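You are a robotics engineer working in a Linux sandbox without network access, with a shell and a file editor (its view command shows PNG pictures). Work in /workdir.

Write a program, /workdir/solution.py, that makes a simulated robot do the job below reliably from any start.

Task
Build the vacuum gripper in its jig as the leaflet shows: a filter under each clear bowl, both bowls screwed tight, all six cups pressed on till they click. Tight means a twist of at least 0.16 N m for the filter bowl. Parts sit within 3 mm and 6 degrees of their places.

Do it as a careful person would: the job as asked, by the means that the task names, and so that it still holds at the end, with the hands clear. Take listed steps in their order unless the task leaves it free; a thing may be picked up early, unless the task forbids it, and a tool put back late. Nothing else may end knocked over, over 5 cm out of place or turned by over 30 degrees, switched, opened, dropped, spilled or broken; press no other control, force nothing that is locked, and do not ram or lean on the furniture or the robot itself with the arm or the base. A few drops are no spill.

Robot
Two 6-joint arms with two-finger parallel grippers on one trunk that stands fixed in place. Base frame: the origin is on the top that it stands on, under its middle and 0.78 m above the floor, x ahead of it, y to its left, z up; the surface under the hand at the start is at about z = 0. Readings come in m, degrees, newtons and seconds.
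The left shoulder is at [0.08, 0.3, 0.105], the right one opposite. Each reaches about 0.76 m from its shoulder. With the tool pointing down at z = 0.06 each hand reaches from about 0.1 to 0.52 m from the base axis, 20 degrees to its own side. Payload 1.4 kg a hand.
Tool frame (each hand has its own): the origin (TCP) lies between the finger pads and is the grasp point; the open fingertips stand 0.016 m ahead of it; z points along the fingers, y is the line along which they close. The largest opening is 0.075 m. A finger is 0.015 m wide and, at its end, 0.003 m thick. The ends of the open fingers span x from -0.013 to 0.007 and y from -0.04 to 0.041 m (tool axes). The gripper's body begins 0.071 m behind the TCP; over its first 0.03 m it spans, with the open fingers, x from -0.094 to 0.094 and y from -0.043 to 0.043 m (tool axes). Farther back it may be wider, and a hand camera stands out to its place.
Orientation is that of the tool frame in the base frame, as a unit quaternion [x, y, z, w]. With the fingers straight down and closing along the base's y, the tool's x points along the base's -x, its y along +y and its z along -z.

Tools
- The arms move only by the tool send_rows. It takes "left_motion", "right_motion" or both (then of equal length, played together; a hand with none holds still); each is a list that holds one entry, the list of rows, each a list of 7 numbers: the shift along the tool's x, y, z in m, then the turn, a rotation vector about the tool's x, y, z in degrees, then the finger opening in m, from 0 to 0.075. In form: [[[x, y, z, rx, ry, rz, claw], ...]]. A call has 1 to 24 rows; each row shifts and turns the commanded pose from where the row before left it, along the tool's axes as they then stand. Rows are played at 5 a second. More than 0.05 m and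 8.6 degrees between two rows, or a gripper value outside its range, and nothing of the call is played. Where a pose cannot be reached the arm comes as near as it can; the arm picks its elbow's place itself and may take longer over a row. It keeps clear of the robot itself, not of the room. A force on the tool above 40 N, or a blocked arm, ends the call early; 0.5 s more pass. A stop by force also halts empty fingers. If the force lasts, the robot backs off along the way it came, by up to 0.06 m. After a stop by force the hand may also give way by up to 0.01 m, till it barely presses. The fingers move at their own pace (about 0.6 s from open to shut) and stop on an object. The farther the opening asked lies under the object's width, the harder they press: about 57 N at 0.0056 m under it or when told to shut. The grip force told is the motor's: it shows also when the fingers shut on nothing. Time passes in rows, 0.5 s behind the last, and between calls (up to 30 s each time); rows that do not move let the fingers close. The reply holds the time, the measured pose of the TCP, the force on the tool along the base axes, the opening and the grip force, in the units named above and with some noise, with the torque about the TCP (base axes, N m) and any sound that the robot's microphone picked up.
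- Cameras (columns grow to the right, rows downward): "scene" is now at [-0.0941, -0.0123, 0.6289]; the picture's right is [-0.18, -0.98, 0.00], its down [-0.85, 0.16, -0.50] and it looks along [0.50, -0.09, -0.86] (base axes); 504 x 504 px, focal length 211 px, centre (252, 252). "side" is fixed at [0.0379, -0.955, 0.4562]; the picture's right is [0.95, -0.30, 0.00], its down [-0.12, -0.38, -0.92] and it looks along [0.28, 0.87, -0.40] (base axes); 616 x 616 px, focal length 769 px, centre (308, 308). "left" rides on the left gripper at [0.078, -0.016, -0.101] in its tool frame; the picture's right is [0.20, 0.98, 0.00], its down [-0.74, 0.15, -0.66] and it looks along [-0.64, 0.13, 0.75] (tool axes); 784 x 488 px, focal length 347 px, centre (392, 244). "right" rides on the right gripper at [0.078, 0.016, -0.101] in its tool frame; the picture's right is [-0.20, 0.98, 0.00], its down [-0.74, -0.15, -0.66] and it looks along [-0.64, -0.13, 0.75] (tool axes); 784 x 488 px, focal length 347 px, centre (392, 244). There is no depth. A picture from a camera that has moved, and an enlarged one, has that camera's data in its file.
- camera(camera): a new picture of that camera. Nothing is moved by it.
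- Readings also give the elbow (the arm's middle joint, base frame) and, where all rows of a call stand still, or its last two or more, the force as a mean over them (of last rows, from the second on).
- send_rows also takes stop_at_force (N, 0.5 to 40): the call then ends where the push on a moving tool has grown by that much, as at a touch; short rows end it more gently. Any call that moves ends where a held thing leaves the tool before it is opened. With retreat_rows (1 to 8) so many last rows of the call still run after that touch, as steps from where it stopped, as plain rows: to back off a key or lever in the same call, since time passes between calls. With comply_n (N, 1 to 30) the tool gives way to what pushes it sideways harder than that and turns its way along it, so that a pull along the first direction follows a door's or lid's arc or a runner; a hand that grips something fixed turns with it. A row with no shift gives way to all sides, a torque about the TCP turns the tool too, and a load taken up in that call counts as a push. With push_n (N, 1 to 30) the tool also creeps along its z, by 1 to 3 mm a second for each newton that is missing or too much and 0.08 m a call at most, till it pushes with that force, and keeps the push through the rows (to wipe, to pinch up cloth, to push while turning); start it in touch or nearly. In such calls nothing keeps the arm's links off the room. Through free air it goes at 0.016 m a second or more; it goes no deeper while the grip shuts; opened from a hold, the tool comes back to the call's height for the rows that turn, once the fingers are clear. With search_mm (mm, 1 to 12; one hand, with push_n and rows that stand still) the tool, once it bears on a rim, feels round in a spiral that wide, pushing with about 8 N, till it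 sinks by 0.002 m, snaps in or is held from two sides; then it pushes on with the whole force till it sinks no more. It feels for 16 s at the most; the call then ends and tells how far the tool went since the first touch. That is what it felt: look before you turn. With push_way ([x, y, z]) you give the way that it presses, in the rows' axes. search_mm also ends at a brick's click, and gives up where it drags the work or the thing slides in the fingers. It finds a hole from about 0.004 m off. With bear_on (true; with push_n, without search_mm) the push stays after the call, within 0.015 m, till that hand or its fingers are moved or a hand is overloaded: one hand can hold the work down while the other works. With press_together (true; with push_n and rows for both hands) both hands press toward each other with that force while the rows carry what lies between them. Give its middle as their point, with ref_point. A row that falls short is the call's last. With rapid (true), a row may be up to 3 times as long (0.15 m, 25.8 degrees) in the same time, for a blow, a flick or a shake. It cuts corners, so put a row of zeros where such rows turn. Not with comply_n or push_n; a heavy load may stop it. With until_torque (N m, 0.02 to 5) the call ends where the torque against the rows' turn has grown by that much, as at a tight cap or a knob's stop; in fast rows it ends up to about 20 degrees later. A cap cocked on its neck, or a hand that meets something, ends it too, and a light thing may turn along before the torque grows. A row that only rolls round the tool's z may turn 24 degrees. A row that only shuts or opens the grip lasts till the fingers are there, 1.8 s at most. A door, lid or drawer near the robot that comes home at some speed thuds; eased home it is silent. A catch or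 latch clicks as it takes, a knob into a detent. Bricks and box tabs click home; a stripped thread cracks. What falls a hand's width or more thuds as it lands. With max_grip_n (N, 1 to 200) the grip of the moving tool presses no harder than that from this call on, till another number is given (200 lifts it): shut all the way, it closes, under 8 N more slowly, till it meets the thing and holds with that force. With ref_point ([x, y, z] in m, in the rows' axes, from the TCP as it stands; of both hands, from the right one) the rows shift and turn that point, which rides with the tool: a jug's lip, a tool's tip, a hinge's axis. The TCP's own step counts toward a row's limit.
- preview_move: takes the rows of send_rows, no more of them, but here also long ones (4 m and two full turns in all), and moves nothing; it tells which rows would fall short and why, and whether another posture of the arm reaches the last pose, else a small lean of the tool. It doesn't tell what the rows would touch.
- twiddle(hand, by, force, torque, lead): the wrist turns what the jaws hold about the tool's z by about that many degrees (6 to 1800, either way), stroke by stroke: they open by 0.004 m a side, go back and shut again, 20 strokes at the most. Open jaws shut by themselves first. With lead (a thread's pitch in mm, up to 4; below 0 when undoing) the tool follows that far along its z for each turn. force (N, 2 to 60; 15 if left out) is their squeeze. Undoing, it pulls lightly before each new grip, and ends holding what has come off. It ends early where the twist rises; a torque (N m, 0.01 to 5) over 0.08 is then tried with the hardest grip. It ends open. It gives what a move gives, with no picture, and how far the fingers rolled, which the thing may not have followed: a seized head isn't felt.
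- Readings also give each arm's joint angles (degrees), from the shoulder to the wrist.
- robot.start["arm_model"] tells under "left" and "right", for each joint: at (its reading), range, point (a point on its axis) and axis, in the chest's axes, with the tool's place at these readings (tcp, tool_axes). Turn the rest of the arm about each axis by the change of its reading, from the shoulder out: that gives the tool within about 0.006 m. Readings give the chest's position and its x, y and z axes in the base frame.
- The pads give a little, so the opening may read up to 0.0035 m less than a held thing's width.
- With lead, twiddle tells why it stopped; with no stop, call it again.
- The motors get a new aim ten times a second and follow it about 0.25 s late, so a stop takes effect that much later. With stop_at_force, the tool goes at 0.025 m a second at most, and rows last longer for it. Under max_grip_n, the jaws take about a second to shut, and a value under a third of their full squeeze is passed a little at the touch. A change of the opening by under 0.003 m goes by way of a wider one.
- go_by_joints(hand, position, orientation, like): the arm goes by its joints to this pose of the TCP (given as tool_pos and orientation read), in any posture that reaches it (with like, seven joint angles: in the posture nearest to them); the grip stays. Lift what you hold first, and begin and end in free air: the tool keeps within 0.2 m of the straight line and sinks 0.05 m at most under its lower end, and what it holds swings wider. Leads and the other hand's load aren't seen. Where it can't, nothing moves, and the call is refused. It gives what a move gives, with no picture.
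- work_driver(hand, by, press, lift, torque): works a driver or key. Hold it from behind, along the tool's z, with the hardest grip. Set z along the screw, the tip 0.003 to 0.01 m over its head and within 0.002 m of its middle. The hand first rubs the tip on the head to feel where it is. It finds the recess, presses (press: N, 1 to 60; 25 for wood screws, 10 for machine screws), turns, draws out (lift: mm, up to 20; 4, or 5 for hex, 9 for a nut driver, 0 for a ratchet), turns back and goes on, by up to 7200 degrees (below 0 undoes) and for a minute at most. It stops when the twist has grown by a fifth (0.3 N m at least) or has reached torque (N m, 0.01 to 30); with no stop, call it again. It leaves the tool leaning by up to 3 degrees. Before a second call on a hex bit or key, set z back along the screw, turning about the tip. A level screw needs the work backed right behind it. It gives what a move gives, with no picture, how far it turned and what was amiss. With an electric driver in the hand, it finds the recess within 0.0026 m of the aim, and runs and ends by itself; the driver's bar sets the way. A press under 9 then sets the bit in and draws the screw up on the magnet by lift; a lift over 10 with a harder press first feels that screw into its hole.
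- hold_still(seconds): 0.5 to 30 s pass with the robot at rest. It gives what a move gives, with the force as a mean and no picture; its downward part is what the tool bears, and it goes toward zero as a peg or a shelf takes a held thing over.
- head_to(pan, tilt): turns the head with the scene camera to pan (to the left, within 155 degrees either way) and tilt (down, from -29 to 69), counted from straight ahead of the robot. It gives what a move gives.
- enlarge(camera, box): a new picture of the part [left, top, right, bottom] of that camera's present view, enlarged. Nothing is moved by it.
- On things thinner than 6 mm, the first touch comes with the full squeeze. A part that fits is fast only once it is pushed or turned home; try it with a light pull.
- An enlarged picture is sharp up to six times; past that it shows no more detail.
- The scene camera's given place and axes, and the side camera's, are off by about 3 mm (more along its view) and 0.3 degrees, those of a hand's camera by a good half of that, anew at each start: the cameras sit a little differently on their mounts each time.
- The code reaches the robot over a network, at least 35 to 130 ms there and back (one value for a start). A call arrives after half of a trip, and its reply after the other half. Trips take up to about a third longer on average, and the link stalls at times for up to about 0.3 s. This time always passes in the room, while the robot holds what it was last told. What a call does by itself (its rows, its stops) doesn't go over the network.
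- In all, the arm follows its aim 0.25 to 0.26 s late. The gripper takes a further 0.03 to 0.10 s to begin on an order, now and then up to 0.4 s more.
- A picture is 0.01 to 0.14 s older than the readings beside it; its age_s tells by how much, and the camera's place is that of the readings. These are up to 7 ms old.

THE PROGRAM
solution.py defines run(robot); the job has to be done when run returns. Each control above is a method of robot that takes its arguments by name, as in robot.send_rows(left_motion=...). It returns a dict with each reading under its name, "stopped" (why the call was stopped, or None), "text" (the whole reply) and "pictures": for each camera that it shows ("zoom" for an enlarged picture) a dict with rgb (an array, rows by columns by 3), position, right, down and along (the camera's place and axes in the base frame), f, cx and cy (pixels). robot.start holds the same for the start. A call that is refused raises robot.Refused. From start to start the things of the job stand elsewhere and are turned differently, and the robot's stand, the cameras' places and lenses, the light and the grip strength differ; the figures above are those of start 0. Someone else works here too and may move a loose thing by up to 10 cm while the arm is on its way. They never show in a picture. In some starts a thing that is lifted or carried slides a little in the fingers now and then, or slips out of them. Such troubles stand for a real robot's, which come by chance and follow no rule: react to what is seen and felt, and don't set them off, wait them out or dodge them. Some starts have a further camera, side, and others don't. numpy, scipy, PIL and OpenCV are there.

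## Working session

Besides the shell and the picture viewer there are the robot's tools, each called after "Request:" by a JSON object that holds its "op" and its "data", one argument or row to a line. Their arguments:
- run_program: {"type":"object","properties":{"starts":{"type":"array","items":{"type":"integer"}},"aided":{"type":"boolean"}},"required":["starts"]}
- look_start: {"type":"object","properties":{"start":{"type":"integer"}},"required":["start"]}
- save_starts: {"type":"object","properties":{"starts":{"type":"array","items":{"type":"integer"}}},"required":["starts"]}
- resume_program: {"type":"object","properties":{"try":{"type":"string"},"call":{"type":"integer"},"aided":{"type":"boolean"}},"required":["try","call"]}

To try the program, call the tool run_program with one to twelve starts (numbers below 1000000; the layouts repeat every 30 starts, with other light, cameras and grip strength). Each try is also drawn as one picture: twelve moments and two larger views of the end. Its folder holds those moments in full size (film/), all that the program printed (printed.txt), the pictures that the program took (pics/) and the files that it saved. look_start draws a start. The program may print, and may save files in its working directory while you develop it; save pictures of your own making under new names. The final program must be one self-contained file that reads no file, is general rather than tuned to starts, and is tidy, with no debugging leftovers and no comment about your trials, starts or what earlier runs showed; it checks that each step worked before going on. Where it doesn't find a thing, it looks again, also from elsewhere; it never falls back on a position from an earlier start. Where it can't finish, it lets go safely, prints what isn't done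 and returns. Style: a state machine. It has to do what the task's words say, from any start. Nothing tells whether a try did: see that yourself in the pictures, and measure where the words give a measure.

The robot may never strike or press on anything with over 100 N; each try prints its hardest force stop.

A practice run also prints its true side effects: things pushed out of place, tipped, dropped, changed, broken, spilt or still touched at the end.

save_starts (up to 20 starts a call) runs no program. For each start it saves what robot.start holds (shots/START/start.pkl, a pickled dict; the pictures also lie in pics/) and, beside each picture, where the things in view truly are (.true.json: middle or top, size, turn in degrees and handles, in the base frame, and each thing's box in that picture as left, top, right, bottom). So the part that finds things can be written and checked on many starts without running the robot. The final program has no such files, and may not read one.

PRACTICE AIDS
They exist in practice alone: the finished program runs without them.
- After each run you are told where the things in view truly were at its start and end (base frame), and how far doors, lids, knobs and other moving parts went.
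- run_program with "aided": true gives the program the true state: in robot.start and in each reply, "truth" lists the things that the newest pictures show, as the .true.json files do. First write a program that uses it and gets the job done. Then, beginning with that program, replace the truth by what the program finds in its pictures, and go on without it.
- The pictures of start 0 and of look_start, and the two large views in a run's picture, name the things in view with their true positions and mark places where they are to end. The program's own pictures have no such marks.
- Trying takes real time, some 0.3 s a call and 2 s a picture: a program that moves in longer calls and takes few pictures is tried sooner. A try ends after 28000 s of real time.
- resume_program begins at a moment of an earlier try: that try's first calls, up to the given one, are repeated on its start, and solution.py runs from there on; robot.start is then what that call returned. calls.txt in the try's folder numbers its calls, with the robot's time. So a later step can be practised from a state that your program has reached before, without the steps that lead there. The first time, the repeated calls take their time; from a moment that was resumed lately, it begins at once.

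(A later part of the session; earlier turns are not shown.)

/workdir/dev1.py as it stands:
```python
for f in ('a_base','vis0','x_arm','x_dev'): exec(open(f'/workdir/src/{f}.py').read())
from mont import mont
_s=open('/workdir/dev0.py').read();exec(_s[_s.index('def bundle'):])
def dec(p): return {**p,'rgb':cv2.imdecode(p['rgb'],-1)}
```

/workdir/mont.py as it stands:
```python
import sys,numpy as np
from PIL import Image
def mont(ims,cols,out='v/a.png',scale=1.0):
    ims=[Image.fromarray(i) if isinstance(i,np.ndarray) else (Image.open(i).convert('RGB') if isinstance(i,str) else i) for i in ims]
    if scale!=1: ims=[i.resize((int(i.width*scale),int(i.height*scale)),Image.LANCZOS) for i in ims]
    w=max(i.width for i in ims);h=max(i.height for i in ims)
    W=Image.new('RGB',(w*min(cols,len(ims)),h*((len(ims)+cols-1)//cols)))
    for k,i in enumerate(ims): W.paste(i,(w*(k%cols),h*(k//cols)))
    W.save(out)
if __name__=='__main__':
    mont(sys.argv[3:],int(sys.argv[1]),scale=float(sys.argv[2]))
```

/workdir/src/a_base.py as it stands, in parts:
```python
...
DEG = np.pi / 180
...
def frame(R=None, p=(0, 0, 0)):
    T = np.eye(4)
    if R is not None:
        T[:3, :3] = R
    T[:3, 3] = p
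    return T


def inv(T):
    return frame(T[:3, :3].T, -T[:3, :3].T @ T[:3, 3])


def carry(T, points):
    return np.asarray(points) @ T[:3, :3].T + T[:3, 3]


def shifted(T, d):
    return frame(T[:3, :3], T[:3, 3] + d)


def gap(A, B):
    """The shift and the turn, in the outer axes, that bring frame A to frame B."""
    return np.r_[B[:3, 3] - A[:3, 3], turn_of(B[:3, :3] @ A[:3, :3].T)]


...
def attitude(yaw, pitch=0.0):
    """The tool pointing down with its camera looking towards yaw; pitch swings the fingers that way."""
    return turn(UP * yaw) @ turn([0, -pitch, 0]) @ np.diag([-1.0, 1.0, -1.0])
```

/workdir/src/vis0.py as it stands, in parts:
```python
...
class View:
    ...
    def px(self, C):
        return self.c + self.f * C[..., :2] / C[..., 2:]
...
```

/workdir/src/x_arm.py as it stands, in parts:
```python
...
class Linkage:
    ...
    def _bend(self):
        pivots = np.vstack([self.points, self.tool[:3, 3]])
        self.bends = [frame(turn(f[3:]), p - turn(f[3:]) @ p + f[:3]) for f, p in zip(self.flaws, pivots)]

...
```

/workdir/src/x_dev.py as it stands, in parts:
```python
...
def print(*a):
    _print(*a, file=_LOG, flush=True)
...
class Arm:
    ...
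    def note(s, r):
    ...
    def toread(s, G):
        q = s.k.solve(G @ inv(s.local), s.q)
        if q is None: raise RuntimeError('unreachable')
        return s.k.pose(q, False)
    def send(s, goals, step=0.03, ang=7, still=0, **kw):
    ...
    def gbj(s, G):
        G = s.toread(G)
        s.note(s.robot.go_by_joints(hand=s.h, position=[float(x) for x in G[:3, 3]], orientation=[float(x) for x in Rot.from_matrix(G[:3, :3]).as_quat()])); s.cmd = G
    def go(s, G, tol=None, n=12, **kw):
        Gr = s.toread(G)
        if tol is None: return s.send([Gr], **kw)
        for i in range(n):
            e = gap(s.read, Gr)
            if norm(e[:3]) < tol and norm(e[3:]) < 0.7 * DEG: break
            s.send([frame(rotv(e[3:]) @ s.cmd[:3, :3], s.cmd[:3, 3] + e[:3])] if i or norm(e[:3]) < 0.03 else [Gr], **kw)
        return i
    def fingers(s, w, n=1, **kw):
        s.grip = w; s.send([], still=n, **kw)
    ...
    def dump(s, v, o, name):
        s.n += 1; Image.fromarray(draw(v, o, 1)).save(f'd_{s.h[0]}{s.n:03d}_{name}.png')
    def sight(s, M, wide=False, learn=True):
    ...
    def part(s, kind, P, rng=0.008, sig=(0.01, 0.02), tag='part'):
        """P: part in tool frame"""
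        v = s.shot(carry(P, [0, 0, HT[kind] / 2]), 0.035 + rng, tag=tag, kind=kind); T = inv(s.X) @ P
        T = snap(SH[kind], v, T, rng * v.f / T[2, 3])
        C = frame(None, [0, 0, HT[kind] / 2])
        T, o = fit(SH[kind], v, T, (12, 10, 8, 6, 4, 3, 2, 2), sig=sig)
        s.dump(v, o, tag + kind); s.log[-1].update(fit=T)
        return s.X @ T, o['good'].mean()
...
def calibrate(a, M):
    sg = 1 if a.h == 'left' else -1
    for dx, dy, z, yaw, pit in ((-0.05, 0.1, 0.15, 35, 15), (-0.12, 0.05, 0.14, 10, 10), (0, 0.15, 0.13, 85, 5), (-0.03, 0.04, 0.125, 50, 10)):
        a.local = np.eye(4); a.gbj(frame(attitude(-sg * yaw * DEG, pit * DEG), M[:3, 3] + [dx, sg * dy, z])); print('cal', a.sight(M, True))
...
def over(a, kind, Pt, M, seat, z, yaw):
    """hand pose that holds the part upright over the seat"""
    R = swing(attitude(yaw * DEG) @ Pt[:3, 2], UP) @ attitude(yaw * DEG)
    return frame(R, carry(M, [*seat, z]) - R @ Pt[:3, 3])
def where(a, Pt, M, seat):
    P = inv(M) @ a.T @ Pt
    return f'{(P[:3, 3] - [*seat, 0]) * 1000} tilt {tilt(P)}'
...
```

```bash
cd /workdir; cat runs/008_start28/log.txt | cut -c1-200; tail -2 runs/008_start28/calls.txt; ls runs/008_start28/pics | tail -3
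```

```text
sight (array([-0.25,  1.13,  0.37,  0.11,  0.05,  0.06]), np.int64(154))
held [-3.24 -0.28  0.07] [-1.  -0.8] 0.7647058823529411
sight 11 (array([ 0.41, -1.17,  0.12, -0.04, -0.04, -0.13]), np.int64(139)) [ 0.23 -1.1  86.98] tilt [-0.3 -0.1]
2 [ 0.43 -0.21 84.86] tilt [ 0.1 -0. ] [ 0.5 -0.5  0.1]
  162.6 [ 1.72  0.96 84.16] tilt [-0.3 -0.2] F [0.69 0.25 1.28] [0.01 0.02 0.02] lag [-0.58  0.61 -2.45] 0.0335
  163.8 [ 1.36  0.74 82.47] tilt [-0.2 -0.2] F [0.43 0.09 1.06] [-0.01  0.04  0.01] lag [-0.24  0.81 -2.76] 0.0335
  165.0 [ 0.98  1.05 81.65] tilt [-0.2 -0.2] F [ 0.61 -0.45  0.92] [-0.01  0.04  0.04] lag [ 0.15  0.49 -3.94] 0.0335
  166.2 [ 0.25  0.67 79.13] tilt [-0. -0.] F [ 0.3  -0.55  0.93] [-0.02  0.01  0.04] lag [ 0.81  0.81 -3.42] 0.0335
  167.4 [ 0.21  0.47 77.09] tilt [0. 0.] F [-0.64 -0.55  0.96] [ 0.    0.04 -0.02] lag [ 0.84  0.99 -3.39] 0.0335
  168.5 [ 0.08  0.51 74.52] tilt [-0.  0.] F [1.   0.35 2.04] [0.02 0.02 0.02] lag [ 1.    0.94 -2.81] 0.0335
  169.7 [ 0.18  0.46 74.36] tilt [-0.  0.] F [ 0.02 -0.39  3.16] [-0.01  0.03  0.01] lag [ 0.91  0.97 -4.65] 0.0335
   !! 170.9 None ['heard: snap']
  170.9 [ 0.27  0.23 73.28] tilt [-0.  0.] F [0.4  0.14 4.49] [-0.01  0.01  0.02] lag [ 0.83  1.21 -5.57] 0.0335
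[-3.14 -0.41 28.01] [-3.21 -0.43 28.07]
 up 172.6 [ 0.25  0.14 73.44] tilt [0. 0.] F [-0.62 -0.35  1.42] lag [ 0.83  1.29 -2.74] 0.0335
 up 173.7 [-0.17  0.23 73.63] tilt [0.1 0.1] F [-1.71 -1.36 -1.62] lag [1.24 1.18 0.07] 0.0335
 up 174.9 [-0.51 -0.42 73.88] tilt [0.1 0.2] F [-2.01 -1.9  -4.63] lag [1.54 1.8  2.82] 0.0335
 up 176.1 [-0.63 -0.88 74.25] tilt [0.4 0.3] F [-3.2  -2.05 -6.3 ] lag [1.54 2.2  5.45] 0.0335
 up 177.3 [-0.52 -0.76 74.66] tilt [0.6 0.5] F [-3.09 -2.26 -7.37] lag [1.35 1.99 8.02] 0.0335
seen B [ 0.06 -2.82  0.61] [-0.3  0.6] 0.911504424778761
pre 11 [ 0.43  0.52 -0.35] [-0.4  0.5] 0.8924050632911392 in tool [-2.63  0.85  0.5 ]
grip 0.031 51.0 [ 2.17 -0.04  0.24]
held [-3.73 -0.1  -0.55] [-0.1  0.7] 0.8676470588235294
sight (array([ 0.23,  0.99,  0.2 ,  0.07,  0.17, -0.01]), np.int64(200))
held [-3.8  -0.12 -0.61] [1.1 0.6] 0.8266384778012685
sight 9 (array([-0.41, -0.42, -0.11, -0.09, -0.06,  0.04]), np.int64(219)) [-0.44 -0.67 81.39] tilt [-0.2  0.1]
10 [ 0.02 -0.04 79.91] tilt [ 0.1 -0. ] [-1.2 -0.5 -1.4]
  234.6 [ 0.94  0.49 79.67] tilt [-0.1 -0.1] F [0.66 0.73 0.6 ] [-0.06  0.    0.02] lag [ 1.45  0.17 -1.38] 0.031
  235.8 [ 1.2   0.6  77.06] tilt [-0.2 -0.1] F [1.02 1.01 0.92] [-0.02  0.01 -0.01] lag [ 1.23  0.05 -0.77] 0.031
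  236.9 [ 1.45  0.9  75.9 ] tilt [-0.2 -0.2] F [0.66 1.3  0.82] [-0.04  0.   -0.04] lag [ 1.01 -0.24 -1.61] 0.031
  238.1 [ 1.63  1.01 73.78] tilt [-0.3 -0.2] F [0.97 1.01 1.06] [-0.03  0.03  0.  ] lag [ 0.88 -0.36 -1.49] 0.031
  239.3 [ 1.62  0.9  72.31] tilt [-0.3 -0.2] F [0.7  0.82 0.95] [-0.02  0.06  0.  ] lag [ 0.89 -0.27 -2.02] 0.031
  240.5 [ 1.94  0.9  70.17] tilt [-0.4 -0.3] F [0.65 0.85 0.55] [-0.03 -0.02  0.02] lag [ 0.62 -0.28 -1.87] 0.031
  241.7 [ 1.69  0.99 68.  ] tilt [-0.4 -0.3] F [0.48 0.44 1.1 ] [-0.05  0.02 -0.02] lag [ 0.87 -0.38 -1.7 ] 0.031
  242.8 [ 1.76  0.7  66.13] tilt [-0.4 -0.3] F [0.45 0.84 0.95] [-0.05  0.07 -0.07] lag [ 0.81 -0.11 -1.82] 0.031
  244.0 [ 2.13  1.16 65.8 ] tilt [-0.5 -0.4] F [0.67 0.66 1.2 ] [0.   0.   0.01] lag [ 0.5  -0.56 -3.49] 0.031
  245.2 [ 2.17  1.34 63.89] tilt [-0.5 -0.4] F [-0.09  0.28  0.76] [ 0.   -0.01 -0.04] lag [ 0.48 -0.74 -3.58] 0.031
  246.5 [ 1.66  0.73 61.32] tilt [-0.5 -0.3] F [0.51 0.85 0.76] [-0.02 -0.01  0.01] lag [ 0.97 -0.18 -3.01] 0.031
  247.7 [ 2.18  1.02 59.62] tilt [-0.6 -0.4] F [0.74 0.53 1.1 ] [-0.01  0.07 -0.05] lag [ 0.5  -0.47 -3.31] 0.031
  248.8 [ 2.27  0.94 58.26] tilt [-0.6 -0.5] F [0.07 0.45 1.04] [-0.01  0.03 -0.03] lag [ 0.44 -0.38 -3.94] 0.031
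  250.0 [ 2.45  1.13 56.95] tilt [-0.7 -0.5] F [-0.36  0.56  0.59] [0.01 0.01 0.  ] lag [ 0.29 -0.58 -4.64] 0.031
  251.2 [ 1.91  1.11 53.74] tilt [-0.5 -0.4] F [-0.69 -0.62  0.51] [-0.04  0.03  0.04] lag [ 0.76 -0.63 -3.43] 0.031
  252.4 [ 2.69  1.55 52.43] tilt [-0.7 -0.5] F [0.57 0.25 1.26] [-0.01  0.03 -0.02] lag [ 0.08 -1.04 -4.12] 0.031
  253.6 [ 2.61  1.73 49.86] tilt [-0.6 -0.5] F [0.5  0.27 1.24] [-0.03  0.01 -0.01] lag [ 0.14 -1.27 -3.54] 0.031
  254.7 [ 2.67  1.73 49.41] tilt [-0.7 -0.5] F [-0.25 -0.27  3.36] [-0.01  0.02 -0.03] lag [ 0.09 -1.28 -5.1 ] 0.031
275 254.7 s send_rows
276 254.8 s camera
280_right.png
311_right.json
311_right.png
```

```bash
cd /workdir; cat > src/e6.py <<'E'
def restore(robot, run, h='right', start=28):
    a = Arm(robot, h, pickle.load(open(f'/workdir/shots/{start}/start.pkl', 'rb')))
    d = pickle.load(open(f'/workdir/runs/{run}/log.pkl', 'rb'))
    a.k.flaws = d['flaws']; a.k.doubt = d['doubt']; a.k._bend(); a.X = d['X']; a.local = d['local']
    a.note(robot.hold_still(seconds=0.5)); a.cmd = d['cmd']; a.grip = 0
    return a, d['Pt']
def run(robot):
    M = frame(None, [0.32, -0.07, 0]); a, Pt = restore(robot, '008_start28'); seat = (0, -0.054)
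    def st(t): print(f'{t} {a.r["time_s"]}', where(a, Pt, M, seat), 'F', a.F, a.Mo, 'lag', (a.cmd[:3, 3] - a.read[:3, 3]) * 1000, (gap(a.read, a.cmd)[3:] / DEG).round(1), a.w)
    try:
        a.go(over(a, 'B', Pt, M, seat, 0.052, 60), 0.0005); st('up'); print(a.sight(M)); a.go(over(a, 'B', Pt, M, seat, 0.051, 60), 0.0005); st('up')
        for i in range(10):
            P = inv(M) @ a.T @ Pt; e = np.array([*seat, 0]) - P[:3, 3]; e[:2] *= 0.6; e[2] = -0.0015
            a.send([shifted(a.cmd, e)], still=2); st('down')
            if a.F[2] > 4: break
        a.part('B', Pt, 0.003, sig=(0.01, 0.1), tag='on')
        for i in range(14):
            G0 = a.toread(over(a, 'B', Pt, M, seat, 0.047, 60 - 10 * i)); G1 = a.toread(over(a, 'B', Pt, M, seat, 0.047, 50 - 10 * i))
            a.send([frame(G1[:3, :3] @ G0[:3, :3].T @ a.cmd[:3, :3], a.cmd[:3, 3] + G1[:3, 3] - G0[:3, 3])], still=2); st('turn')
        a.part('B', Pt, 0.003, sig=(0.01, 0.1), tag='turned')
    finally:
        pickle.dump(dict(log=a.log, X=a.X, flaws=a.k.flaws, doubt=a.k.doubt, cmd=a.cmd, local=a.local, Pt=Pt), open('log.pkl', 'wb'))
E
cat src/a_base.py src/vis0.py src/x_arm.py src/x_dev.py src/e6.py > solution.py
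```

```text
(no output)
```

Request:
{"op": "resume_program", "data": {
  "try": "008_start28",
  "call": 276
}}

```text
start 28: the program ran to its end; ended at 302 s after 46 calls; force stops 0; side effects: vac bowl is still touched; vac cup is still touched; picture: runs/009_start28/film.png
truly, at the start (base frame, m): filter middle [0.266, 0.095, 0.023], turned -59.0 degrees; filter middle [0.311, -0.242, 0.023], turned -128.0 degrees; filter bowl middle [0.239, 0.275, 0.031], turned 147.0 degrees; filter bowl middle [0.42, -0.338, 0.031], turned -121.0 degrees; large bellows cup middle [0.375, 0.275, 0.026], turned -90.0 degrees; small bellows cup middle [0.243, 0.222, 0.026], turned 176.0 degrees; large bellows cup middle [0.375, 0.195, 0.026], turned -90.0 degrees; large bellows cup middle [0.295, 0.275, 0.026], turned -90.0 degrees; small bellows cup middle [0.317, -0.372, 0.026], turned -33.0 degrees; large bellows cup middle [0.398, -0.447, 0.026], turned -173.0 degrees; gripper leaflet middle [0.55, 0.135, 0.133], turned -90.0 degrees; letter m middle [0.561, -0.138, 0.03], turned -98.0 degrees; letter r middle [0.641, -0.354, 0.072], turned -101.0 degrees; gripper manifold middle [0.324, -0.07, 0.046], turned -90.0 degrees; gripper kit board middle [0.315, -0.07, 0.016], turned -90.0 degrees; capital letter s middle [0.692, -0.368, 0.072], turned -105.0 degrees
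truly, at the end (base frame, m): filter middle [0.266, 0.095, 0.023], turned -59.0 degrees; filter middle [0.314, -0.124, 0.063], turned -105.0 degrees; filter bowl middle [0.239, 0.275, 0.031], turned 147.0 degrees; filter bowl middle [0.314, -0.124, 0.067], turned 165.0 degrees; large bellows cup middle [0.375, 0.275, 0.026], turned -90.0 degrees; small bellows cup middle [0.243, 0.222, 0.026], turned 176.0 degrees; large bellows cup middle [0.375, 0.195, 0.026], turned -90.0 degrees; large bellows cup middle [0.295, 0.275, 0.026], turned -90.0 degrees; small bellows cup middle [0.278, -0.07, 0.09], turned 28.0 degrees; large bellows cup middle [0.278, -0.178, 0.09], turned -113.0 degrees; gripper manifold middle [0.323, -0.071, 0.047], turned -90.0 degrees; gripper kit board middle [0.315, -0.07, 0.016], turned -90.0 degrees; gripper leaflet middle [0.55, 0.135, 0.133], turned -90.0 degrees; letter m middle [0.561, -0.138, 0.03], turned -98.0 degrees; letter r middle [0.641, -0.354, 0.072], turned -101.0 degrees; letter a middle [0.64, -0.414, 0.072], turned -11.0 degrees
```

```bash
cd /workdir; cat runs/009_start28/log.txt | cut -c1-200; tail -2 runs/009_start28/calls.txt; python mont.py 2 1 runs/009_start28/d_*.png
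```

```text
up 260.5 [-0.08  0.39 51.88] tilt [ 0.1 -0. ] F [ 0.3 -0.3  1.1] [ 0.02 -0.01  0.01] lag [-0.09 -0.84 -2.91] [-0.3  0.4 -0.1] 0.031
(array([ 0.19, -0.28,  0.  ,  0.07, -0.09, -0.13]), np.int64(229))
up 270.1 [ 1.45  0.57 51.42] tilt [-0.3 -0.2] F [1.6 1.8 0.4] [ 0.    0.03 -0.03] lag [-0.43  0.54  4.2 ] [ 0.4 -0.2 -0.2] 0.031
down 271.2 [ 1.07  1.04 51.89] tilt [-0.4 -0.2] F [2.32 1.46 0.76] [-0.01  0.03  0.01] lag [-0.87 -0.26  2.23] [ 0.3 -0.  -0.2] 0.031
down 272.4 [-0.59 -0.43 50.92] tilt [-0.2 -0.2] F [2.69 1.79 0.43] [0.   0.04 0.01] lag [0.08 0.56 1.71] [ 0.4 -0.2 -0.2] 0.031
down 273.6 [-0.19  0.07 50.62] tilt [-0.4 -0.2] F [1.08 0.87 0.37] [-0.01  0.02  0.03] lag [0.08 0.34 0.51] [ 0.3 -0.1 -0.2] 0.031
down 274.8 [ 0.67  0.53 49.09] tilt [-0.6 -0.4] F [0.28 0.17 0.25] [0.   0.05 0.  ] lag [-0.56 -0.11  0.56] [ 0.2  0.2 -0.2] 0.031
down 275.9 [ 0.69  0.71 48.94] tilt [-0.6 -0.4] F [0.92 0.63 0.46] [-0.04  0.01  0.  ] lag [-0.98 -0.61 -0.8 ] [ 0.2  0.2 -0.2] 0.031
down 277.1 [-1.02 -0.69 46.82] tilt [-0.3 -0.2] F [2.1  1.52 0.5 ] [ 0.01 -0.02  0.  ] lag [ 0.18  0.24 -0.18] [ 0.4 -0.1 -0.2] 0.031
down 278.3 [ 0.01  0.28 46.55] tilt [-0.5 -0.4] F [0.87 0.32 0.5 ] [-0.02  0.05  0.04] lag [-0.13 -0.24 -1.41] [ 0.2  0.1 -0.2] 0.031
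down 279.5 [ 0.22 -0.24 45.02] tilt [-0.5 -0.4] F [1.47 0.73 0.47] [-0.01  0.01  0.  ] lag [-0.32  0.11 -1.37] [ 0.2  0.1 -0.1] 0.031
down 280.6 [ 0.35 -0.06 44.49] tilt [-0.6 -0.3] F [1.2  0.99 2.22] [-0.06 -0.07  0.  ] lag [-0.54  0.03 -2.35] [ 0.2  0.2 -0.2] 0.031
down 281.8 [ 0.65 -0.38 44.42] tilt [-0.6 -0.3] F [0.66 0.71 2.94] [-0.07 -0.07  0.  ] lag [-1.05  0.39 -3.77] [ 0.2  0.2 -0.1] 0.031
turn 283.6 [ 0.66 -0.61 44.26] tilt [-1.  -0.4] F [-0.88 -1.45  0.39] [0.07 0.24 0.02] lag [-0.97  0.65 -3.61] [ 0.1  0.5 -0.9] 0.031
turn 285.0 [ 0.62 -0.51 43.99] tilt [-1.2 -0.4] F [0.92 0.26 1.89] [0.   0.25 0.1 ] lag [-0.82  0.53 -3.33] [ 0.   0.6 -0.6] 0.031
turn 286.4 [ 0.84 -0.66 43.93] tilt [-1.3 -0.2] F [-0.02 -0.46  0.84] [-0.02  0.01  0.05] lag [-1.01  0.6  -3.28] [ 0.1  0.6 -0.8] 0.031
turn 287.7 [ 0.95 -0.76 43.85] tilt [-1.2  0.1] F [1.37 0.26 2.12] [ 0.17 -0.07  0.03] lag [-1.17  0.59 -3.21] [ 0.3  0.5 -1. ] 0.031
turn 289.1 [ 1.13 -1.19 43.88] tilt [-1.   0.2] F [2.47 1.32 3.13] [-0.08 -0.04  0.07] lag [-1.41  0.98 -3.24] [ 0.3  0.3 -0.9] 0.031
turn 290.5 [ 1.05 -1.3  43.87] tilt [-1.2  0.4] F [3.48 2.37 4.12] [-0.37  0.15  0.07] lag [-1.24  0.98 -3.22] [ 0.4  0.5 -0.9] 0.031
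turn 291.9 [ 1.03 -1.32 43.73] tilt [-0.9  0.7] F [2.57 1.1  3.29] [-0.04 -0.04  0.01] lag [-1.32  0.89 -3.1 ] [ 0.5  0.3 -1.1] 0.031
turn 293.3 [ 0.97 -1.72 43.74] tilt [-0.9  0.9] F [1.37 0.77 1.5 ] [-0.07 -0.06  0.06] lag [-1.26  1.18 -3.09] [ 0.6  0.3 -0.6] 0.031
turn 294.6 [ 0.52 -1.26 43.55] tilt [-0.9  1.1] F [3.5  0.87 3.24] [-0.15  0.26  0.06] lag [-0.82  0.61 -2.9 ] [ 0.6  0.3 -0.7] 0.031
turn 296.0 [ 0.51 -1.74 43.49] tilt [-0.9  1.3] F [3.55 1.12 3.34] [-0.25  0.17  0.08] lag [-0.79  0.99 -2.83] [ 0.8  0.4 -0.8] 0.031
turn 297.4 [ 0.61 -1.99 43.38] tilt [-0.8  1.4] F [2.75 0.64 3.51] [-0.11  0.14  0.06] lag [-0.92  1.21 -2.71] [ 0.8  0.5 -0.7] 0.031
turn 298.8 [ 0.5  -2.24 43.46] tilt [-0.6  1.4] F [3.13 1.29 3.38] [-0.22  0.23  0.05] lag [-0.94  1.44 -2.77] [ 0.7  0.3 -0.5] 0.031
turn 300.2 [-0.23 -1.94 43.14] tilt [-0.2  1.3] F [1.74 0.93 3.14] [-0.14 -0.01  0.03] lag [-0.35  1.17 -2.45] [ 0.7  0.1 -0.5] 0.031
turn 301.6 [-1.22 -1.8  43.7 ] tilt [-0.4  1.2] F [6.46 0.06 4.14] [-0.53  0.9   1.11] lag [ 1.19  1.27 -2.97] [ 0.5  0.3 -6. ] 0.0309
321 301.6 s send_rows
322 301.6 s enlarge
```

View /workdir/v/a.png

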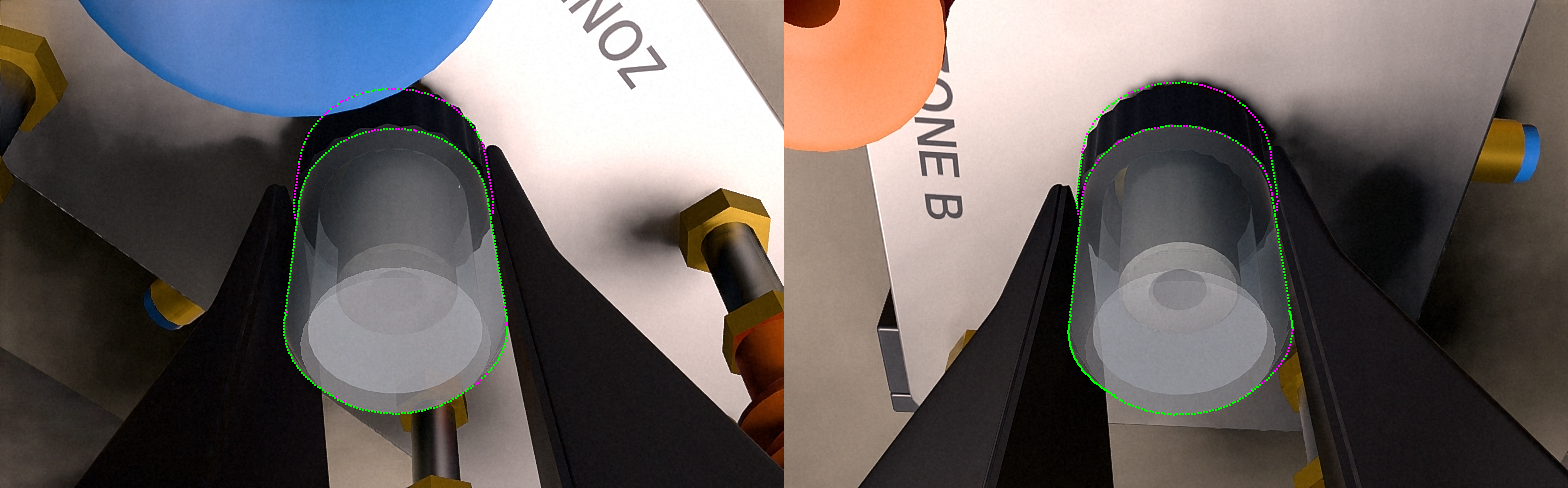

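```bash
cd /workdir; ls runs/009_start28/film; python mont.py 2 1 $(ls runs/009_start28/film/* | tail -2) && cp v/a.png v/b.png
```

```text
00_144s.png
01_152s.png
02_170s.png
03_180s.png
04_190s.png
05_200s.png
06_224s.png
07_236s.png
08_249s.png
09_262s.png
10_292s.png
11_302s.png
```

```bash
cd /workdir; python - <<'E'
s=open('src/e6.py').read()
s=s[:s.index('def run')]+'''
def run(robot):
    M = frame(None, [0.32, -0.07, 0]); a, Pt = restore(robot, '009_start28'); seat = (0, -0.054)
    def st(t): print(f'{t} {a.r["time_s"]}', where(a, Pt, M, seat), 'F', a.F, a.Mo, 'lag', (a.cmd[:3, 3] - a.read[:3, 3]) * 1000, (gap(a.read, a.cmd)[3:] / DEG).round(1), a.w)
    z = 0.0435
    def stroke(y0, y1, z, **kw):
        gs = []; cmd = a.cmd
        ys = np.linspace(y0, y1, int(np.ceil(abs(y1 - y0) / 8)) + 1)
        for u, v in zip(ys, ys[1:]):
            G0 = a.toread(over(a, 'B', Pt, M, seat, z, u)); G1 = a.toread(over(a, 'B', Pt, M, seat, z, v))
            cmd = frame(G1[:3, :3] @ G0[:3, :3].T @ cmd[:3, :3], cmd[:3, 3] + G1[:3, 3] - G0[:3, 3]); gs.append(cmd)
        a.send(gs, ang=8.5, **kw)
    try:
        y = -80; tot = 0
        for k in range(9):
            a.fingers(0.045, 3); stroke(y, 60, z); y = 60
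            a.go(over(a, 'B', Pt, M, seat, z, 60), 0.001, n=4); a.fingers(0, 5); st('grip')
            print(a.part('B', Pt, 0.004, sig=(0.01, 0.1), tag='on')[0][:3, 3] * 1000)
            a.send([shifted(a.cmd, [0, 0, -0.002])])
            while y > -50:
                d = 8 if z > 0.0405 and abs(a.Mo[2]) < 0.15 else 2
                d = 16 if z > 0.0415 else d
                d = 8 if d == 2 and abs(a.Mo[2]) < 0.15 else d
                stroke(y, y - d, z, still=2); y -= d; tot += d; st(f'turn {tot}')
                if 'crack' in a.r['text']: return
                if abs(a.Mo[2]) > 1.5: return
            z = (inv(M) @ a.T @ Pt)[2, 3]
            if abs(a.Mo[2]) > 0.3: return
    finally:
        pickle.dump(dict(log=a.log, X=a.X, flaws=a.k.flaws, doubt=a.k.doubt, cmd=a.cmd, local=a.local, Pt=Pt), open('log.pkl', 'wb'))
'''
open('src/e7.py','w').write(s)
E
cat src/a_base.py src/vis0.py src/x_arm.py src/x_dev.py src/e7.py > solution.py
```

```text
(no output)
```

Request:
{"op": "resume_program", "data": {
  "try": "009_start28",
  "call": 322
}}

```text
start 28: the program ran to its end; ended at 561 s after 211 calls; force stops 0; side effects: vac bowl is still touched; picture: runs/010_start28/film.png
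truly, at the start (base frame, m): filter middle [0.266, 0.095, 0.023], turned -59.0 degrees; filter middle [0.311, -0.242, 0.023], turned -128.0 degrees; filter bowl middle [0.239, 0.275, 0.031], turned 147.0 degrees; filter bowl middle [0.42, -0.338, 0.031], turned -121.0 degrees; large bellows cup middle [0.375, 0.275, 0.026], turned -90.0 degrees; small bellows cup middle [0.243, 0.222, 0.026], turned 176.0 degrees; large bellows cup middle [0.375, 0.195, 0.026], turned -90.0 degrees; large bellows cup middle [0.295, 0.275, 0.026], turned -90.0 degrees; small bellows cup middle [0.317, -0.372, 0.026], turned -33.0 degrees; large bellows cup middle [0.398, -0.447, 0.026], turned -173.0 degrees; gripper leaflet middle [0.55, 0.135, 0.133], turned -90.0 degrees; letter m middle [0.561, -0.138, 0.03], turned -98.0 degrees; letter r middle [0.641, -0.354, 0.072], turned -101.0 degrees; gripper manifold middle [0.324, -0.07, 0.046], turned -90.0 degrees; gripper kit board middle [0.315, -0.07, 0.016], turned -90.0 degrees; capital letter s middle [0.692, -0.368, 0.072], turned -105.0 degrees
truly, at the end (base frame, m): filter middle [0.266, 0.095, 0.023], turned -59.0 degrees; filter middle [0.315, -0.123, 0.063], turned -105.0 degrees; filter bowl middle [0.239, 0.275, 0.031], turned 147.0 degrees; filter bowl middle [0.315, -0.124, 0.061], turned -61.0 degrees; large bellows cup middle [0.375, 0.275, 0.026], turned -90.0 degrees; small bellows cup middle [0.243, 0.222, 0.026], turned 176.0 degrees; large bellows cup middle [0.375, 0.195, 0.026], turned -90.0 degrees; large bellows cup middle [0.295, 0.275, 0.026], turned -90.0 degrees; small bellows cup middle [0.279, -0.069, 0.09], turned 28.0 degrees; large bellows cup middle [0.278, -0.177, 0.09], turned -113.0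 degrees; gripper manifold middle [0.324, -0.07, 0.046], turned -90.0 degrees; gripper kit board middle [0.315, -0.07, 0.016], turned -90.0 degrees; gripper leaflet middle [0.55, 0.135, 0.133], turned -90.0 degrees; letter m middle [0.561, -0.138, 0.03], turned -98.0 degrees
```

```bash
cd /workdir; cat runs/010_start28/log.txt | cut -c1-160 | sed 's/  */ /g' | tail -75
```

```text
turn 672 449.6 [-0.36 -0.94 37.72] tilt [0.2 1. ] F [2.93 0.94 1.88] [0.02 0.07 0.07] lag [ 0.42 -1.02 0.73] [ 0.4 -0.3 -0.7] 0.031
grip 457.7 [-0.1 -0.08 38.63] tilt [-0.2 -0.2] F [0.71 0.53 0.89] [-0.13 -0.15 -0.02] lag [-0.62 -1.2 -2.18] [-0.1 0.6 -0.3] 0.0308
[-4.23 -0.5 27.81]
turn 680 460.1 [-0.16 -0.59 38.37] tilt [-0.4 -0.2] F [-1.42 -2.2 1.35] [0.02 0.21 0. ] lag [-0.51 -0.67 -3.92] [-0. 0.7 -0.8] 0.0308
turn 688 461.3 [ 0.04 -0.24 38.3 ] tilt [-0.6 -0.3] F [-1.14 -1.87 1.29] [0.04 0.2 0.03] lag [-0.64 -0.98 -3.84] [-0. 0.9 -1. ] 0.0308
turn 696 462.4 [ 0.21 -0.3 38.29] tilt [-0.6 -0.3] F [-0.34 -0.89 1.44] [0. 0.15 0.04] lag [-0.76 -0.93 -3.82] [ 0. 0.9 -0.8] 0.0308
turn 704 463.6 [ 0.07 -0.27 38.07] tilt [-0.5 -0.1] F [-1.52 -1.77 1.07] [ 0.05 -0.06 0.07] lag [-0.66 -1. -3.6 ] [ 0.2 0.8 -0.9] 0.0308
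turn 712 464.8 [ 0.33 -0.51 38.11] tilt [-0.4 0. ] F [-0.54 -0.85 0.9 ] [ 0.09 -0.1 0.03] lag [-0.98 -0.83 -3.65] [ 0.4 0.6 -1. ] 0.0308
turn 720 466.0 [ 0.35 -0.14 38.1 ] tilt [-0.5 -0.1] F [1.75 0.68 3.25] [-0.04 0. 0.04] lag [-0.95 -1.16 -3.64] [ 0.3 0.7 -1.1] 0.0308
turn 728 467.2 [ 0.42 -0.3 37.96] tilt [-0.5 0. ] F [2.43 1.21 3.88] [-0.05 0.04 0.07] lag [-1.02 -1.04 -3.51] [ 0.4 0.6 -1. ] 0.0308
turn 736 468.4 [ 0.26 -0.61 37.92] tilt [-0.6 0.1] F [3.87 1.68 4.09] [-0.34 0.1 0.06] lag [-0.84 -0.78 -3.47] [ 0.5 0.6 -0.9] 0.0308
turn 744 469.5 [ 0.44 -1.04 37.92] tilt [-0.6 0.3] F [3.21 1.47 4.24] [-0.16 0.05 0.03] lag [-1.01 -0.44 -3.47] [ 0.7 0.5 -0.8] 0.0308
turn 752 470.7 [ 0.31 -0.93 37.75] tilt [-0.5 0.3] F [3. 1.09 4.36] [-0.13 0.03 0.01] lag [-0.9 -0.58 -3.31] [ 0.8 0.4 -0.8] 0.0308
turn 760 471.9 [ 0.26 -1.16 37.83] tilt [-0.4 0.5] F [2.68 0.89 4.38] [-0.11 0.04 0.09] lag [-0.88 -0.4 -3.4 ] [ 0.9 0.3 -0.8] 0.0307
turn 768 473.1 [ 0.32 -1.41 37.73] tilt [-0.6 0.4] F [2.73 1.28 3.9 ] [-0.41 0.28 0.04] lag [-0.9 -0.14 -3.3 ] [ 0.8 0.4 -0.5] 0.0308
turn 776 474.3 [ 0.16 -0.93 37.74] tilt [-0.6 0.4] F [3.48 1.29 3.72] [-0.12 0.12 0.03] lag [-0.75 -0.66 -3.33] [ 0.8 0.3 -0.4] 0.0308
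turn 784 475.4 [ 0.29 -1.49 37.75] tilt [-0.5 0.5] F [3.85 2.14 4.63] [-0.48 0.36 0.07] lag [-0.88 -0.1 -3.33] [ 0.8 0.2 -0.6] 0.0308
grip 485.6 [ 0.61 -0.42 38.62] tilt [-0.1 -0.3] F [ 0.07 0.15 -0.16] [-0.06 0. 0. ] lag [ 2.7 -1.51 3.05] [ 0.3 -0.7 0.1] 0.0302
[-3.61 -0.57 28.12]
turn 792 488.0 [ 0.92 -0.55 38.38] tilt [-0.5 -0.3] F [0.95 0.26 0.56] [0.05 0.24 0.05] lag [ 2.48 -1.34 1.28] [ 0.2 -0.4 -1. ] 0.0302
turn 800 489.1 [ 1.04 -0.41 38.43] tilt [-0.6 -0.2] F [-1.49 -1.52 0.09] [ 0.04 -0.04 0.06] lag [ 2.43 -1.51 1.22] [ 0.2 -0.3 -0.9] 0.0302
turn 808 490.3 [ 1.1 -0.18 38.27] tilt [-0.6 -0.1] F [-1.42 -2.14 -0.05] [ 0.2 -0.04 0.06] lag [ 2.4 -1.81 1.38] [ 0.2 -0.3 -0.8] 0.0301
turn 816 491.5 [ 1.15 -0.51 38.15] tilt [-0.5 0.1] F [-1.52 -1.38 -0.07] [ 0.26 -0.08 0.05] lag [ 2.32 -1.55 1.49] [ 0.2 -0.4 -0.8] 0.0301
turn 824 492.7 [ 1.05 -0.28 38.3 ] tilt [-0.5 0.3] F [1.85 0.26 0.72] [0.2 0. 0. ] lag [ 2.4 -1.89 1.31] [ 0.3 -0.5 -0.9] 0.0301
turn 832 493.9 [ 1.38 -0.73 38.17] tilt [-0.3 0.4] F [1.99 1.09 0.52] [0.03 0.04 0.11] lag [ 2.01 -1.48 1.44] [ 0.3 -0.6 -0.7] 0.0301
turn 840 495.0 [ 1.57 -1.13 38.11] tilt [-0.2 0.5] F [2.41 1.14 1.58] [0.02 0.04 0.06] lag [ 1.75 -1.11 1.48] [ 0.3 -0.8 -1.1] 0.0301
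turn 848 496.2 [ 1.49 -1.34 38.1 ] tilt [0. 0.7] F [1.19 0.53 0.44] [ 0.23 -0.07 0.09] lag [ 1.76 -0.94 1.49] [ 0.3 -0.9 -1.1] 0.0301
turn 856 497.4 [ 0.98 -0.83 37.91] tilt [-0. 0.9] F [ 2.79 -0.14 0.86] [0.46 0. 0.06] lag [ 2.31 -1.6 1.69] [ 0.4 -0.8 -0.9] 0.0301
turn 864 498.6 [ 0.91 -1.24 37.9 ] tilt [0.1 1.1] F [ 0.43 -1.15 0.38] [ 0.43 -0.2 0.06] lag [ 2.33 -1.24 1.7 ] [ 0.5 -0.9 -1.3] 0.0301
turn 872 499.7 [ 0.85 -1.32 38.02] tilt [0.2 1.1] F [2. 0.09 0.9 ] [ 0.17 -0.03 0.08] lag [ 2.39 -1.2 1.6 ] [ 0.4 -0.8 -1.1] 0.0301
turn 880 500.9 [ 0.82 -1.58 37.93] tilt [0.1 1.2] F [2.33 0.33 0.84] [ 0.08 -0.04 0.03] lag [ 2.44 -1.01 1.71] [ 0.4 -0.7 -0.8] 0.0301
turn 888 502.1 [ 0.55 -1.67 37.85] tilt [0.3 1.3] F [2.3 0.1 0.77] [0.03 0.04 0.06] lag [ 2.66 -0.97 1.8 ] [ 0.4 -0.7 -0.9] 0.0301
turn 896 503.3 [ 0.48 -1.86 37.86] tilt [0.3 1.3] F [2.84 0.68 0.86] [0.04 0.08 0.06] lag [ 2.71 -0.78 1.82] [ 0.4 -0.6 -0.9] 0.0301
grip 512.2 [-1.04 -0. 37.3 ] tilt [ 0.2 -0. ] F [-0.08 -0.87 0.02] [-0.04 -0.11 0.01] lag [ 0.49 -2. 1.8 ] [ 0.3 -0.2 -0.1] 0.0309
[-4.73 -0.58 27.6 ]
turn 904 514.6 [-0.35 -0.42 37.11] tilt [-0.2 -0.1] F [1.17 0.08 0.99] [-0.04 0.11 0.03] lag [-0.09 -1.52 -0.01] [ 0.2 0.2 -1. ] 0.0309
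turn 912 515.8 [-0.43 -0.61 37.05] tilt [-0.4 -0.1] F [-0.76 -0.94 -0.18] [-0.04 0.15 0.02] lag [ 0.09 -1.36 0.04] [ 0.2 0.4 -0.9] 0.0309
turn 920 517.0 [-0.32 -0.48 37.01] tilt [-0.6 -0.1] F [ 0.25 -0.64 0.36] [0.07 0.2 0.08] lag [ 0.05 -1.5 0.08] [ 0.3 0.5 -0.8] 0.0309
turn 928 518.2 [ 0.01 -0.76 36.92] tilt [-0.5 -0. ] F [ 0.93 -0.03 0.26] [ 0.03 -0.02 0.08] lag [-0.29 -1.21 0.18] [ 0.3 0.4 -1.1] 0.0309
turn 936 519.4 [ 0.17 -1.04 36.76] tilt [-0.4 0.2] F [0.98 0.03 0.54] [ 0.14 -0.12 0.19] lag [-0.53 -0.97 0.32] [ 0.5 0.2 -1.7] 0.0309
turn 938 520.5 [ 0.25 -1.13 36.69] tilt [-0.4 0.1] F [0.88 0.28 0.46] [-0.13 -0.03 0.27] lag [-0.61 -0.84 0.4 ] [ 0.4 0.2 -1.6] 0.0309
turn 940 521.7 [ 0.31 -1.02 36.84] tilt [-0.7 0.1] F [3.53 1.48 1.5 ] [0.03 0.14 0.18] lag [-0.55 -0.95 0.26] [ 0.4 0.5 -1.8] 0.0309
turn 942 523.1 [ 0.23 -0.92 36.74] tilt [-0.5 0.1] F [ 1.07 -0.14 0.29] [ 0.16 -0.07 0.22] lag [-0.54 -1. 0.35] [ 0.4 0.3 -2.3] 0.0309
turn 944 524.2 [ 0.26 -1.1 36.76] tilt [-0.4 0.1] F [1.23 0.2 0.28] [ 0.26 -0.09 0.27] lag [-0.61 -0.84 0.33] [ 0.4 0.2 -2.2] 0.0309
turn 946 525.4 [ 0.07 -0.87 36.73] tilt [-0.5 0.2] F [ 0.66 -0.56 0.32] [-0.05 0.01 0.27] lag [-0.39 -1.09 0.35] [ 0.5 0.3 -2.4] 0.0309
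turn 948 526.6 [ 0.16 -1.02 36.75] tilt [-0.4 0.3] F [1.29 0.72 0.45] [ 0.24 -0.14 0.35] lag [-0.52 -0.95 0.33] [ 0.5 0.2 -2.4] 0.0309
turn 950 527.8 [ 0.18 -1.01 36.64] tilt [-0.5 0.3] F [ 1.16 -0.1 0.07] [-0.04 0.02 0.33] lag [-0.48 -0.95 0.44] [ 0.5 0.3 -2.7] 0.0309
turn 952 529.0 [ 0.26 -1.09 36.64] tilt [-0.4 0.3] F [1.99 0.9 1.34] [ 0.14 -0.15 0.29] lag [-0.59 -0.9 0.44] [ 0.6 0.2 -2.7] 0.0309
turn 954 530.1 [ 0.11 -1.06 36.65] tilt [-0.5 0.4] F [ 1.15 -0.11 -0.01] [ 0.02 -0.03 0.32] lag [-0.4 -0.97 0.44] [ 0.6 0.2 -2.5] 0.0309
turn 956 531.3 [ 0.24 -1.17 36.62] tilt [-0.4 0.4] F [2.48 0.75 1.76] [ 0.06 -0.05 0.44] lag [-0.56 -0.8 0.46] [ 0.7 0.2 -3.3] 0.0309
turn 958 532.5 [ 0.34 -1.22 36.56] tilt [-0.6 0.4] F [1.57 0.13 1. ] [-0.15 0.05 0.66] lag [-0.59 -0.65 0.52] [ 0.7 0.3 -4.7] 0.0309
turn 960 533.7 [ 0.86 -1.27 36.58] tilt [-0.7 0.7] F [3.28 0.3 1.75] [ 0.15 -0.01 0.63] lag [-1.07 -0.71 0.49] [ 0.9 0.4 -4.7] 0.0309
turn 962 534.9 [ 1.43 -1.3 36.6 ] tilt [-0.9 0.7] F [ 2.02 -0.54 1.21] [0.15 0.06 0.6 ] lag [-1.52 -0.69 0.49] [ 0.9 0.6 -4.7] 0.0309
turn 964 536.1 [ 2.15 -1.35 36.61] tilt [-1.2 0.5] F [2.02 0.41 1.43] [-0.02 0. 0.55] lag [-2.11 -0.65 0.49] [ 0.8 0.9 -4.1] 0.0309
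turn 966 537.2 [ 2.76 -1.27 36.62] tilt [-1.2 0.7] F [ 2.08 -0.69 0.66] [ 0.19 -0.07 0.43] lag [-2.71 -0.86 0.48] [ 0.9 0.9 -3.6] 0.0308
turn 968 538.4 [ 3.27 -1.32 36.7 ] tilt [-1.3 0.6] F [3.5 1.03 2.28] [-0.28 -0.06 0.45] lag [-3.16 -0.73 0.41] [ 0.8 1. -3.8] 0.0307
turn 970 539.6 [ 2.48 -1.45 36.73] tilt [-1.2 0.7] F [2.73 0.91 1.62] [-0.05 -0.05 0.3 ] lag [-2.4 -0.74 0.39] [ 0.9 0.9 -2.6] 0.0305
turn 972 540.8 [ 1.71 -1.53 36.56] tilt [-1.1 0.8] F [3.31 0.86 2.15] [-0.05 0.03 0.22] lag [-1.68 -0.74 0.55] [ 0.9 0.8 -2.1] 0.0302
turn 974 542.0 [ 1.7 -1.62 36.58] tilt [-1. 0.8] F [3.04 1.08 2.15] [-0.06 -0.04 0.37] lag [-1.67 -0.58 0.54] [ 0.9 0.7 -2.9] 0.0302
turn 976 543.2 [ 1.89 -1.63 36.66] tilt [-1.3 0.7] F [2.74 0.47 1.66] [-0.12 -0.05 0.5 ] lag [-1.72 -0.48 0.46] [ 0.9 1. -3.9] 0.0302
turn 978 544.4 [ 1.69 -1.66 36.65] tilt [-1.2 0.8] F [2.67 1.26 1.96] [-0.06 -0.08 0.58] lag [-1.52 -0.41 0.47] [ 0.9 0.9 -4.6] 0.0301
turn 980 545.5 [ 1.25 -1.59 36.6 ] tilt [-1.3 0.7] F [2.47 0.68 1.47] [-0.02 -0.11 0.73] lag [-1.05 -0.41 0.52] [ 0.9 0.9 -5.4] 0.0301
turn 982 546.7 [ 0.77 -1.38 36.48] tilt [-1.2 0.8] F [2.54 0.96 1.83] [-0.11 -0.14 0.86] lag [-0.56 -0.58 0.64] [ 1. 0.9 -6.3] 0.0302
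turn 984 547.9 [ 0.36 -1.26 36.61] tilt [-1.1 0.8] F [3.43 1.41 1.64] [-0.06 -0.11 0.96] lag [-0.17 -0.68 0.5 ] [ 1. 0.7 -6.5] 0.0304
turn 986 549.1 [ 0.04 -1.2 36.62] tilt [-1.2 0.8] F [1.04 0.27 0.39] [-0.05 -0.1 0.88] lag [ 0.23 -0.76 0.5 ] [ 1. 0.9 -6.6] 0.0305
turn 988 550.2 [-0.4 -0.92 36.65] tilt [-1. 0.9] F [1.99 0.48 1.11] [ 0.01 -0.14 0.88] lag [ 0.59 -1.1 0.47] [ 1.1 0.7 -6.4] 0.0307
turn 990 551.4 [-1.41 -0.7 36.71] tilt [-1. 1.] F [0.98 0.74 0.73] [-0.13 -0.05 0.7 ] lag [ 1.56 -1.49 0.41] [ 1.1 0.6 -5.1] 0.0309
turn 992 552.6 [-1.89 -0.22 36.65] tilt [-1. 1.] F [2.6 1.37 1.82] [ 0.02 -0.12 0.55] lag [ 2.03 -2.01 0.47] [ 1.1 0.7 -4.4] 0.031
turn 994 553.8 [-2.63 0.43 36.66] tilt [-0.6 0.8] F [1.65 0.83 1.53] [-0.09 -0.12 0.5 ] lag [ 2.6 -2.63 0.45] [ 0.9 0.3 -3.9] 0.0309
turn 996 555.0 [-2.84 0.66 36.71] tilt [-0.4 0.7] F [2.09 1.23 1.34] [-0.05 -0.07 0.58] lag [ 2.74 -2.76 0.39] [ 0.8 0. -4.5] 0.0308
turn 998 556.1 [-3.3 1.13 36.6 ] tilt [-0.2 0.7] F [1.63 0.41 0.48] [ 0.16 -0.15 0.39] lag [ 3.12 -3.27 0.5 ] [ 0.7 -0.1 -3.7] 0.0307
turn 1000 557.3 [-3.83 1.95 36.68] tilt [0.1 0.5] F [0.82 1.02 0.22] [ 0.01 -0.06 0.26] lag [ 3.48 -4.06 0.4 ] [ 0.4 -0.4 -2.6] 0.0304
turn 1002 558.5 [-4.04 2.31 36.7 ] tilt [-0. 0.2] F [2.53 2.5 1.07] [-0.33 0.16 0.35] lag [ 3.75 -4.27 0.37] [ 0.1 -0.3 -2.8] 0.0302
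turn 1004 559.7 [-4.22 2.36 36.66] tilt [0. 0.2] F [2.42 1.76 1.78] [-0.18 0.08 0.49] lag [ 3.96 -4.29 0.41] [ 0.2 -0.3 -3.6] 0.0302
turn 1006 560.8 [-4.39 2.61 36.65] tilt [0.1 0.2] F [1.51 1.8 0.14] [-0.09 -0.02 0.57] lag [ 4.16 -4.49 0.43] [ 0.2 -0.4 -4.5] 0.0301
```

```bash
cd /workdir
cat > src/e8.py <<'E'
def run(robot):
    M = frame(None, [0.315, -0.12, 0]); a = Arm(robot, 'right'); out = []
    try:
        calibrate(a, M)
        S = View(robot.start['pictures']['side'])
        for yaw, pit, w in ((-18, 0, 0.075), (-18, 0, 0.02), (72, -20, 0.075), (72, -20, 0.03), (72, -20, 0.0), (-100, 20, 0.075), (-100, 20, 0.03)):
            a.local = np.eye(4); a.grip = w
            try: a.gbj(frame(attitude(yaw * DEG, pit * DEG), [0.33, -0.25, 0.13] if yaw < 0 else [0.3, -0.3, 0.13]))
            except Exception as e: print(e); continue
            a.fingers(w, 4)
            c = S.px(carry(inv(S.T), carry(a.T, [0, 0, -0.08])))
            p = robot.enlarge(camera='side', box=[int(c[0] - 150), int(max(c[1] - 150, 0)), int(c[0] + 150), int(max(c[1] - 150, 0) + 300)])['pictures']['zoom']
            out.append(dict(pic={**p, 'rgb': cv2.imencode('.png', p['rgb'])[1]}, T=a.T, w=a.w, q=a.q))
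    finally:
        pickle.dump(dict(log=a.log, X=a.X, out=out), open('log.pkl', 'wb'))
E
cat src/a_base.py src/vis0.py src/x_arm.py src/x_dev.py src/e8.py > solution.py
python - <<'E'
exec(open('/workdir/dev1.py').read())
import pickle
L=pickle.load(open('runs/007_start28/log.pkl','rb'))['log']+pickle.load(open('runs/008_start28/log.pkl','rb'))['log']
ims=[dec(l['pic'])['rgb'] for l in L if l.get('kind') in('S','L') and l['tag'] in('part','held')]
print(len(ims))
mont([ims[i] for i in (0,1,3,4,5,7)],2)
E
```

```text
8
```

Request:
{"op": "run_program", "data": {
  "starts": [0]
}}

```text
start 0: the program ran to its end; ended at 19 s after 23 calls; force stops 0; side effects: none; picture: runs/011_start0/film.png
truly, at the start (base frame, m): filter middle [0.395, 0.058, 0.023], turned -29.0 degrees; filter middle [0.39, -0.496, 0.023], turned 119.0 degrees; filter bowl middle [0.289, 0.048, 0.031], turned 50.0 degrees; filter bowl middle [0.379, -0.441, 0.031], turned 47.0 degrees; large bellows cup middle [0.375, 0.225, 0.026], turned -90.0 degrees; small bellows cup middle [0.24, 0.152, 0.026], turned 124.0 degrees; large bellows cup middle [0.375, 0.145, 0.026], turned -90.0 degrees; large bellows cup middle [0.296, 0.145, 0.026], turned 81.0 degrees; small bellows cup middle [0.258, -0.286, 0.026], turned -168.0 degrees; large bellows cup middle [0.435, -0.362, 0.026], turned 119.0 degrees; gripper manifold middle [0.324, -0.12, 0.046], turned -90.0 degrees; letter m middle [0.561, -0.188, 0.03], turned -98.0 degrees; gripper kit board middle [0.315, -0.12, 0.016], turned -90.0 degrees; gripper leaflet middle [0.55, 0.085, 0.133], turned -90.0 degrees; letter a middle [0.64, -0.464, 0.072], turned -11.0 degrees; letter box middle [0.666, -0.483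, 0.047], turned -102.0 degrees
truly, at the end (base frame, m): filter middle [0.395, 0.058, 0.023], turned -29.0 degrees; filter middle [0.39, -0.496, 0.023], turned 119.0 degrees; filter bowl middle [0.289, 0.048, 0.031], turned 50.0 degrees; filter bowl middle [0.379, -0.441, 0.031], turned 47.0 degrees; large bellows cup middle [0.375, 0.225, 0.026], turned -90.0 degrees; small bellows cup middle [0.24, 0.152, 0.026], turned 124.0 degrees; large bellows cup middle [0.375, 0.145, 0.026], turned -90.0 degrees; large bellows cup middle [0.296, 0.145, 0.026], turned 81.0 degrees; small bellows cup middle [0.258, -0.286, 0.026], turned -168.0 degrees; large bellows cup middle [0.435, -0.362, 0.026], turned 119.0 degrees; gripper manifold middle [0.324, -0.12, 0.046], turned -90.0 degrees; gripper kit board middle [0.315, -0.12, 0.016], turned -90.0 degrees; gripper leaflet middle [0.55, 0.085, 0.133], turned -90.0 degrees; letter m middle [0.561, -0.188, 0.03], turned -98.0 degrees; letter box middle [0.666, -0.483, 0.047], turned -102.0 degrees
```

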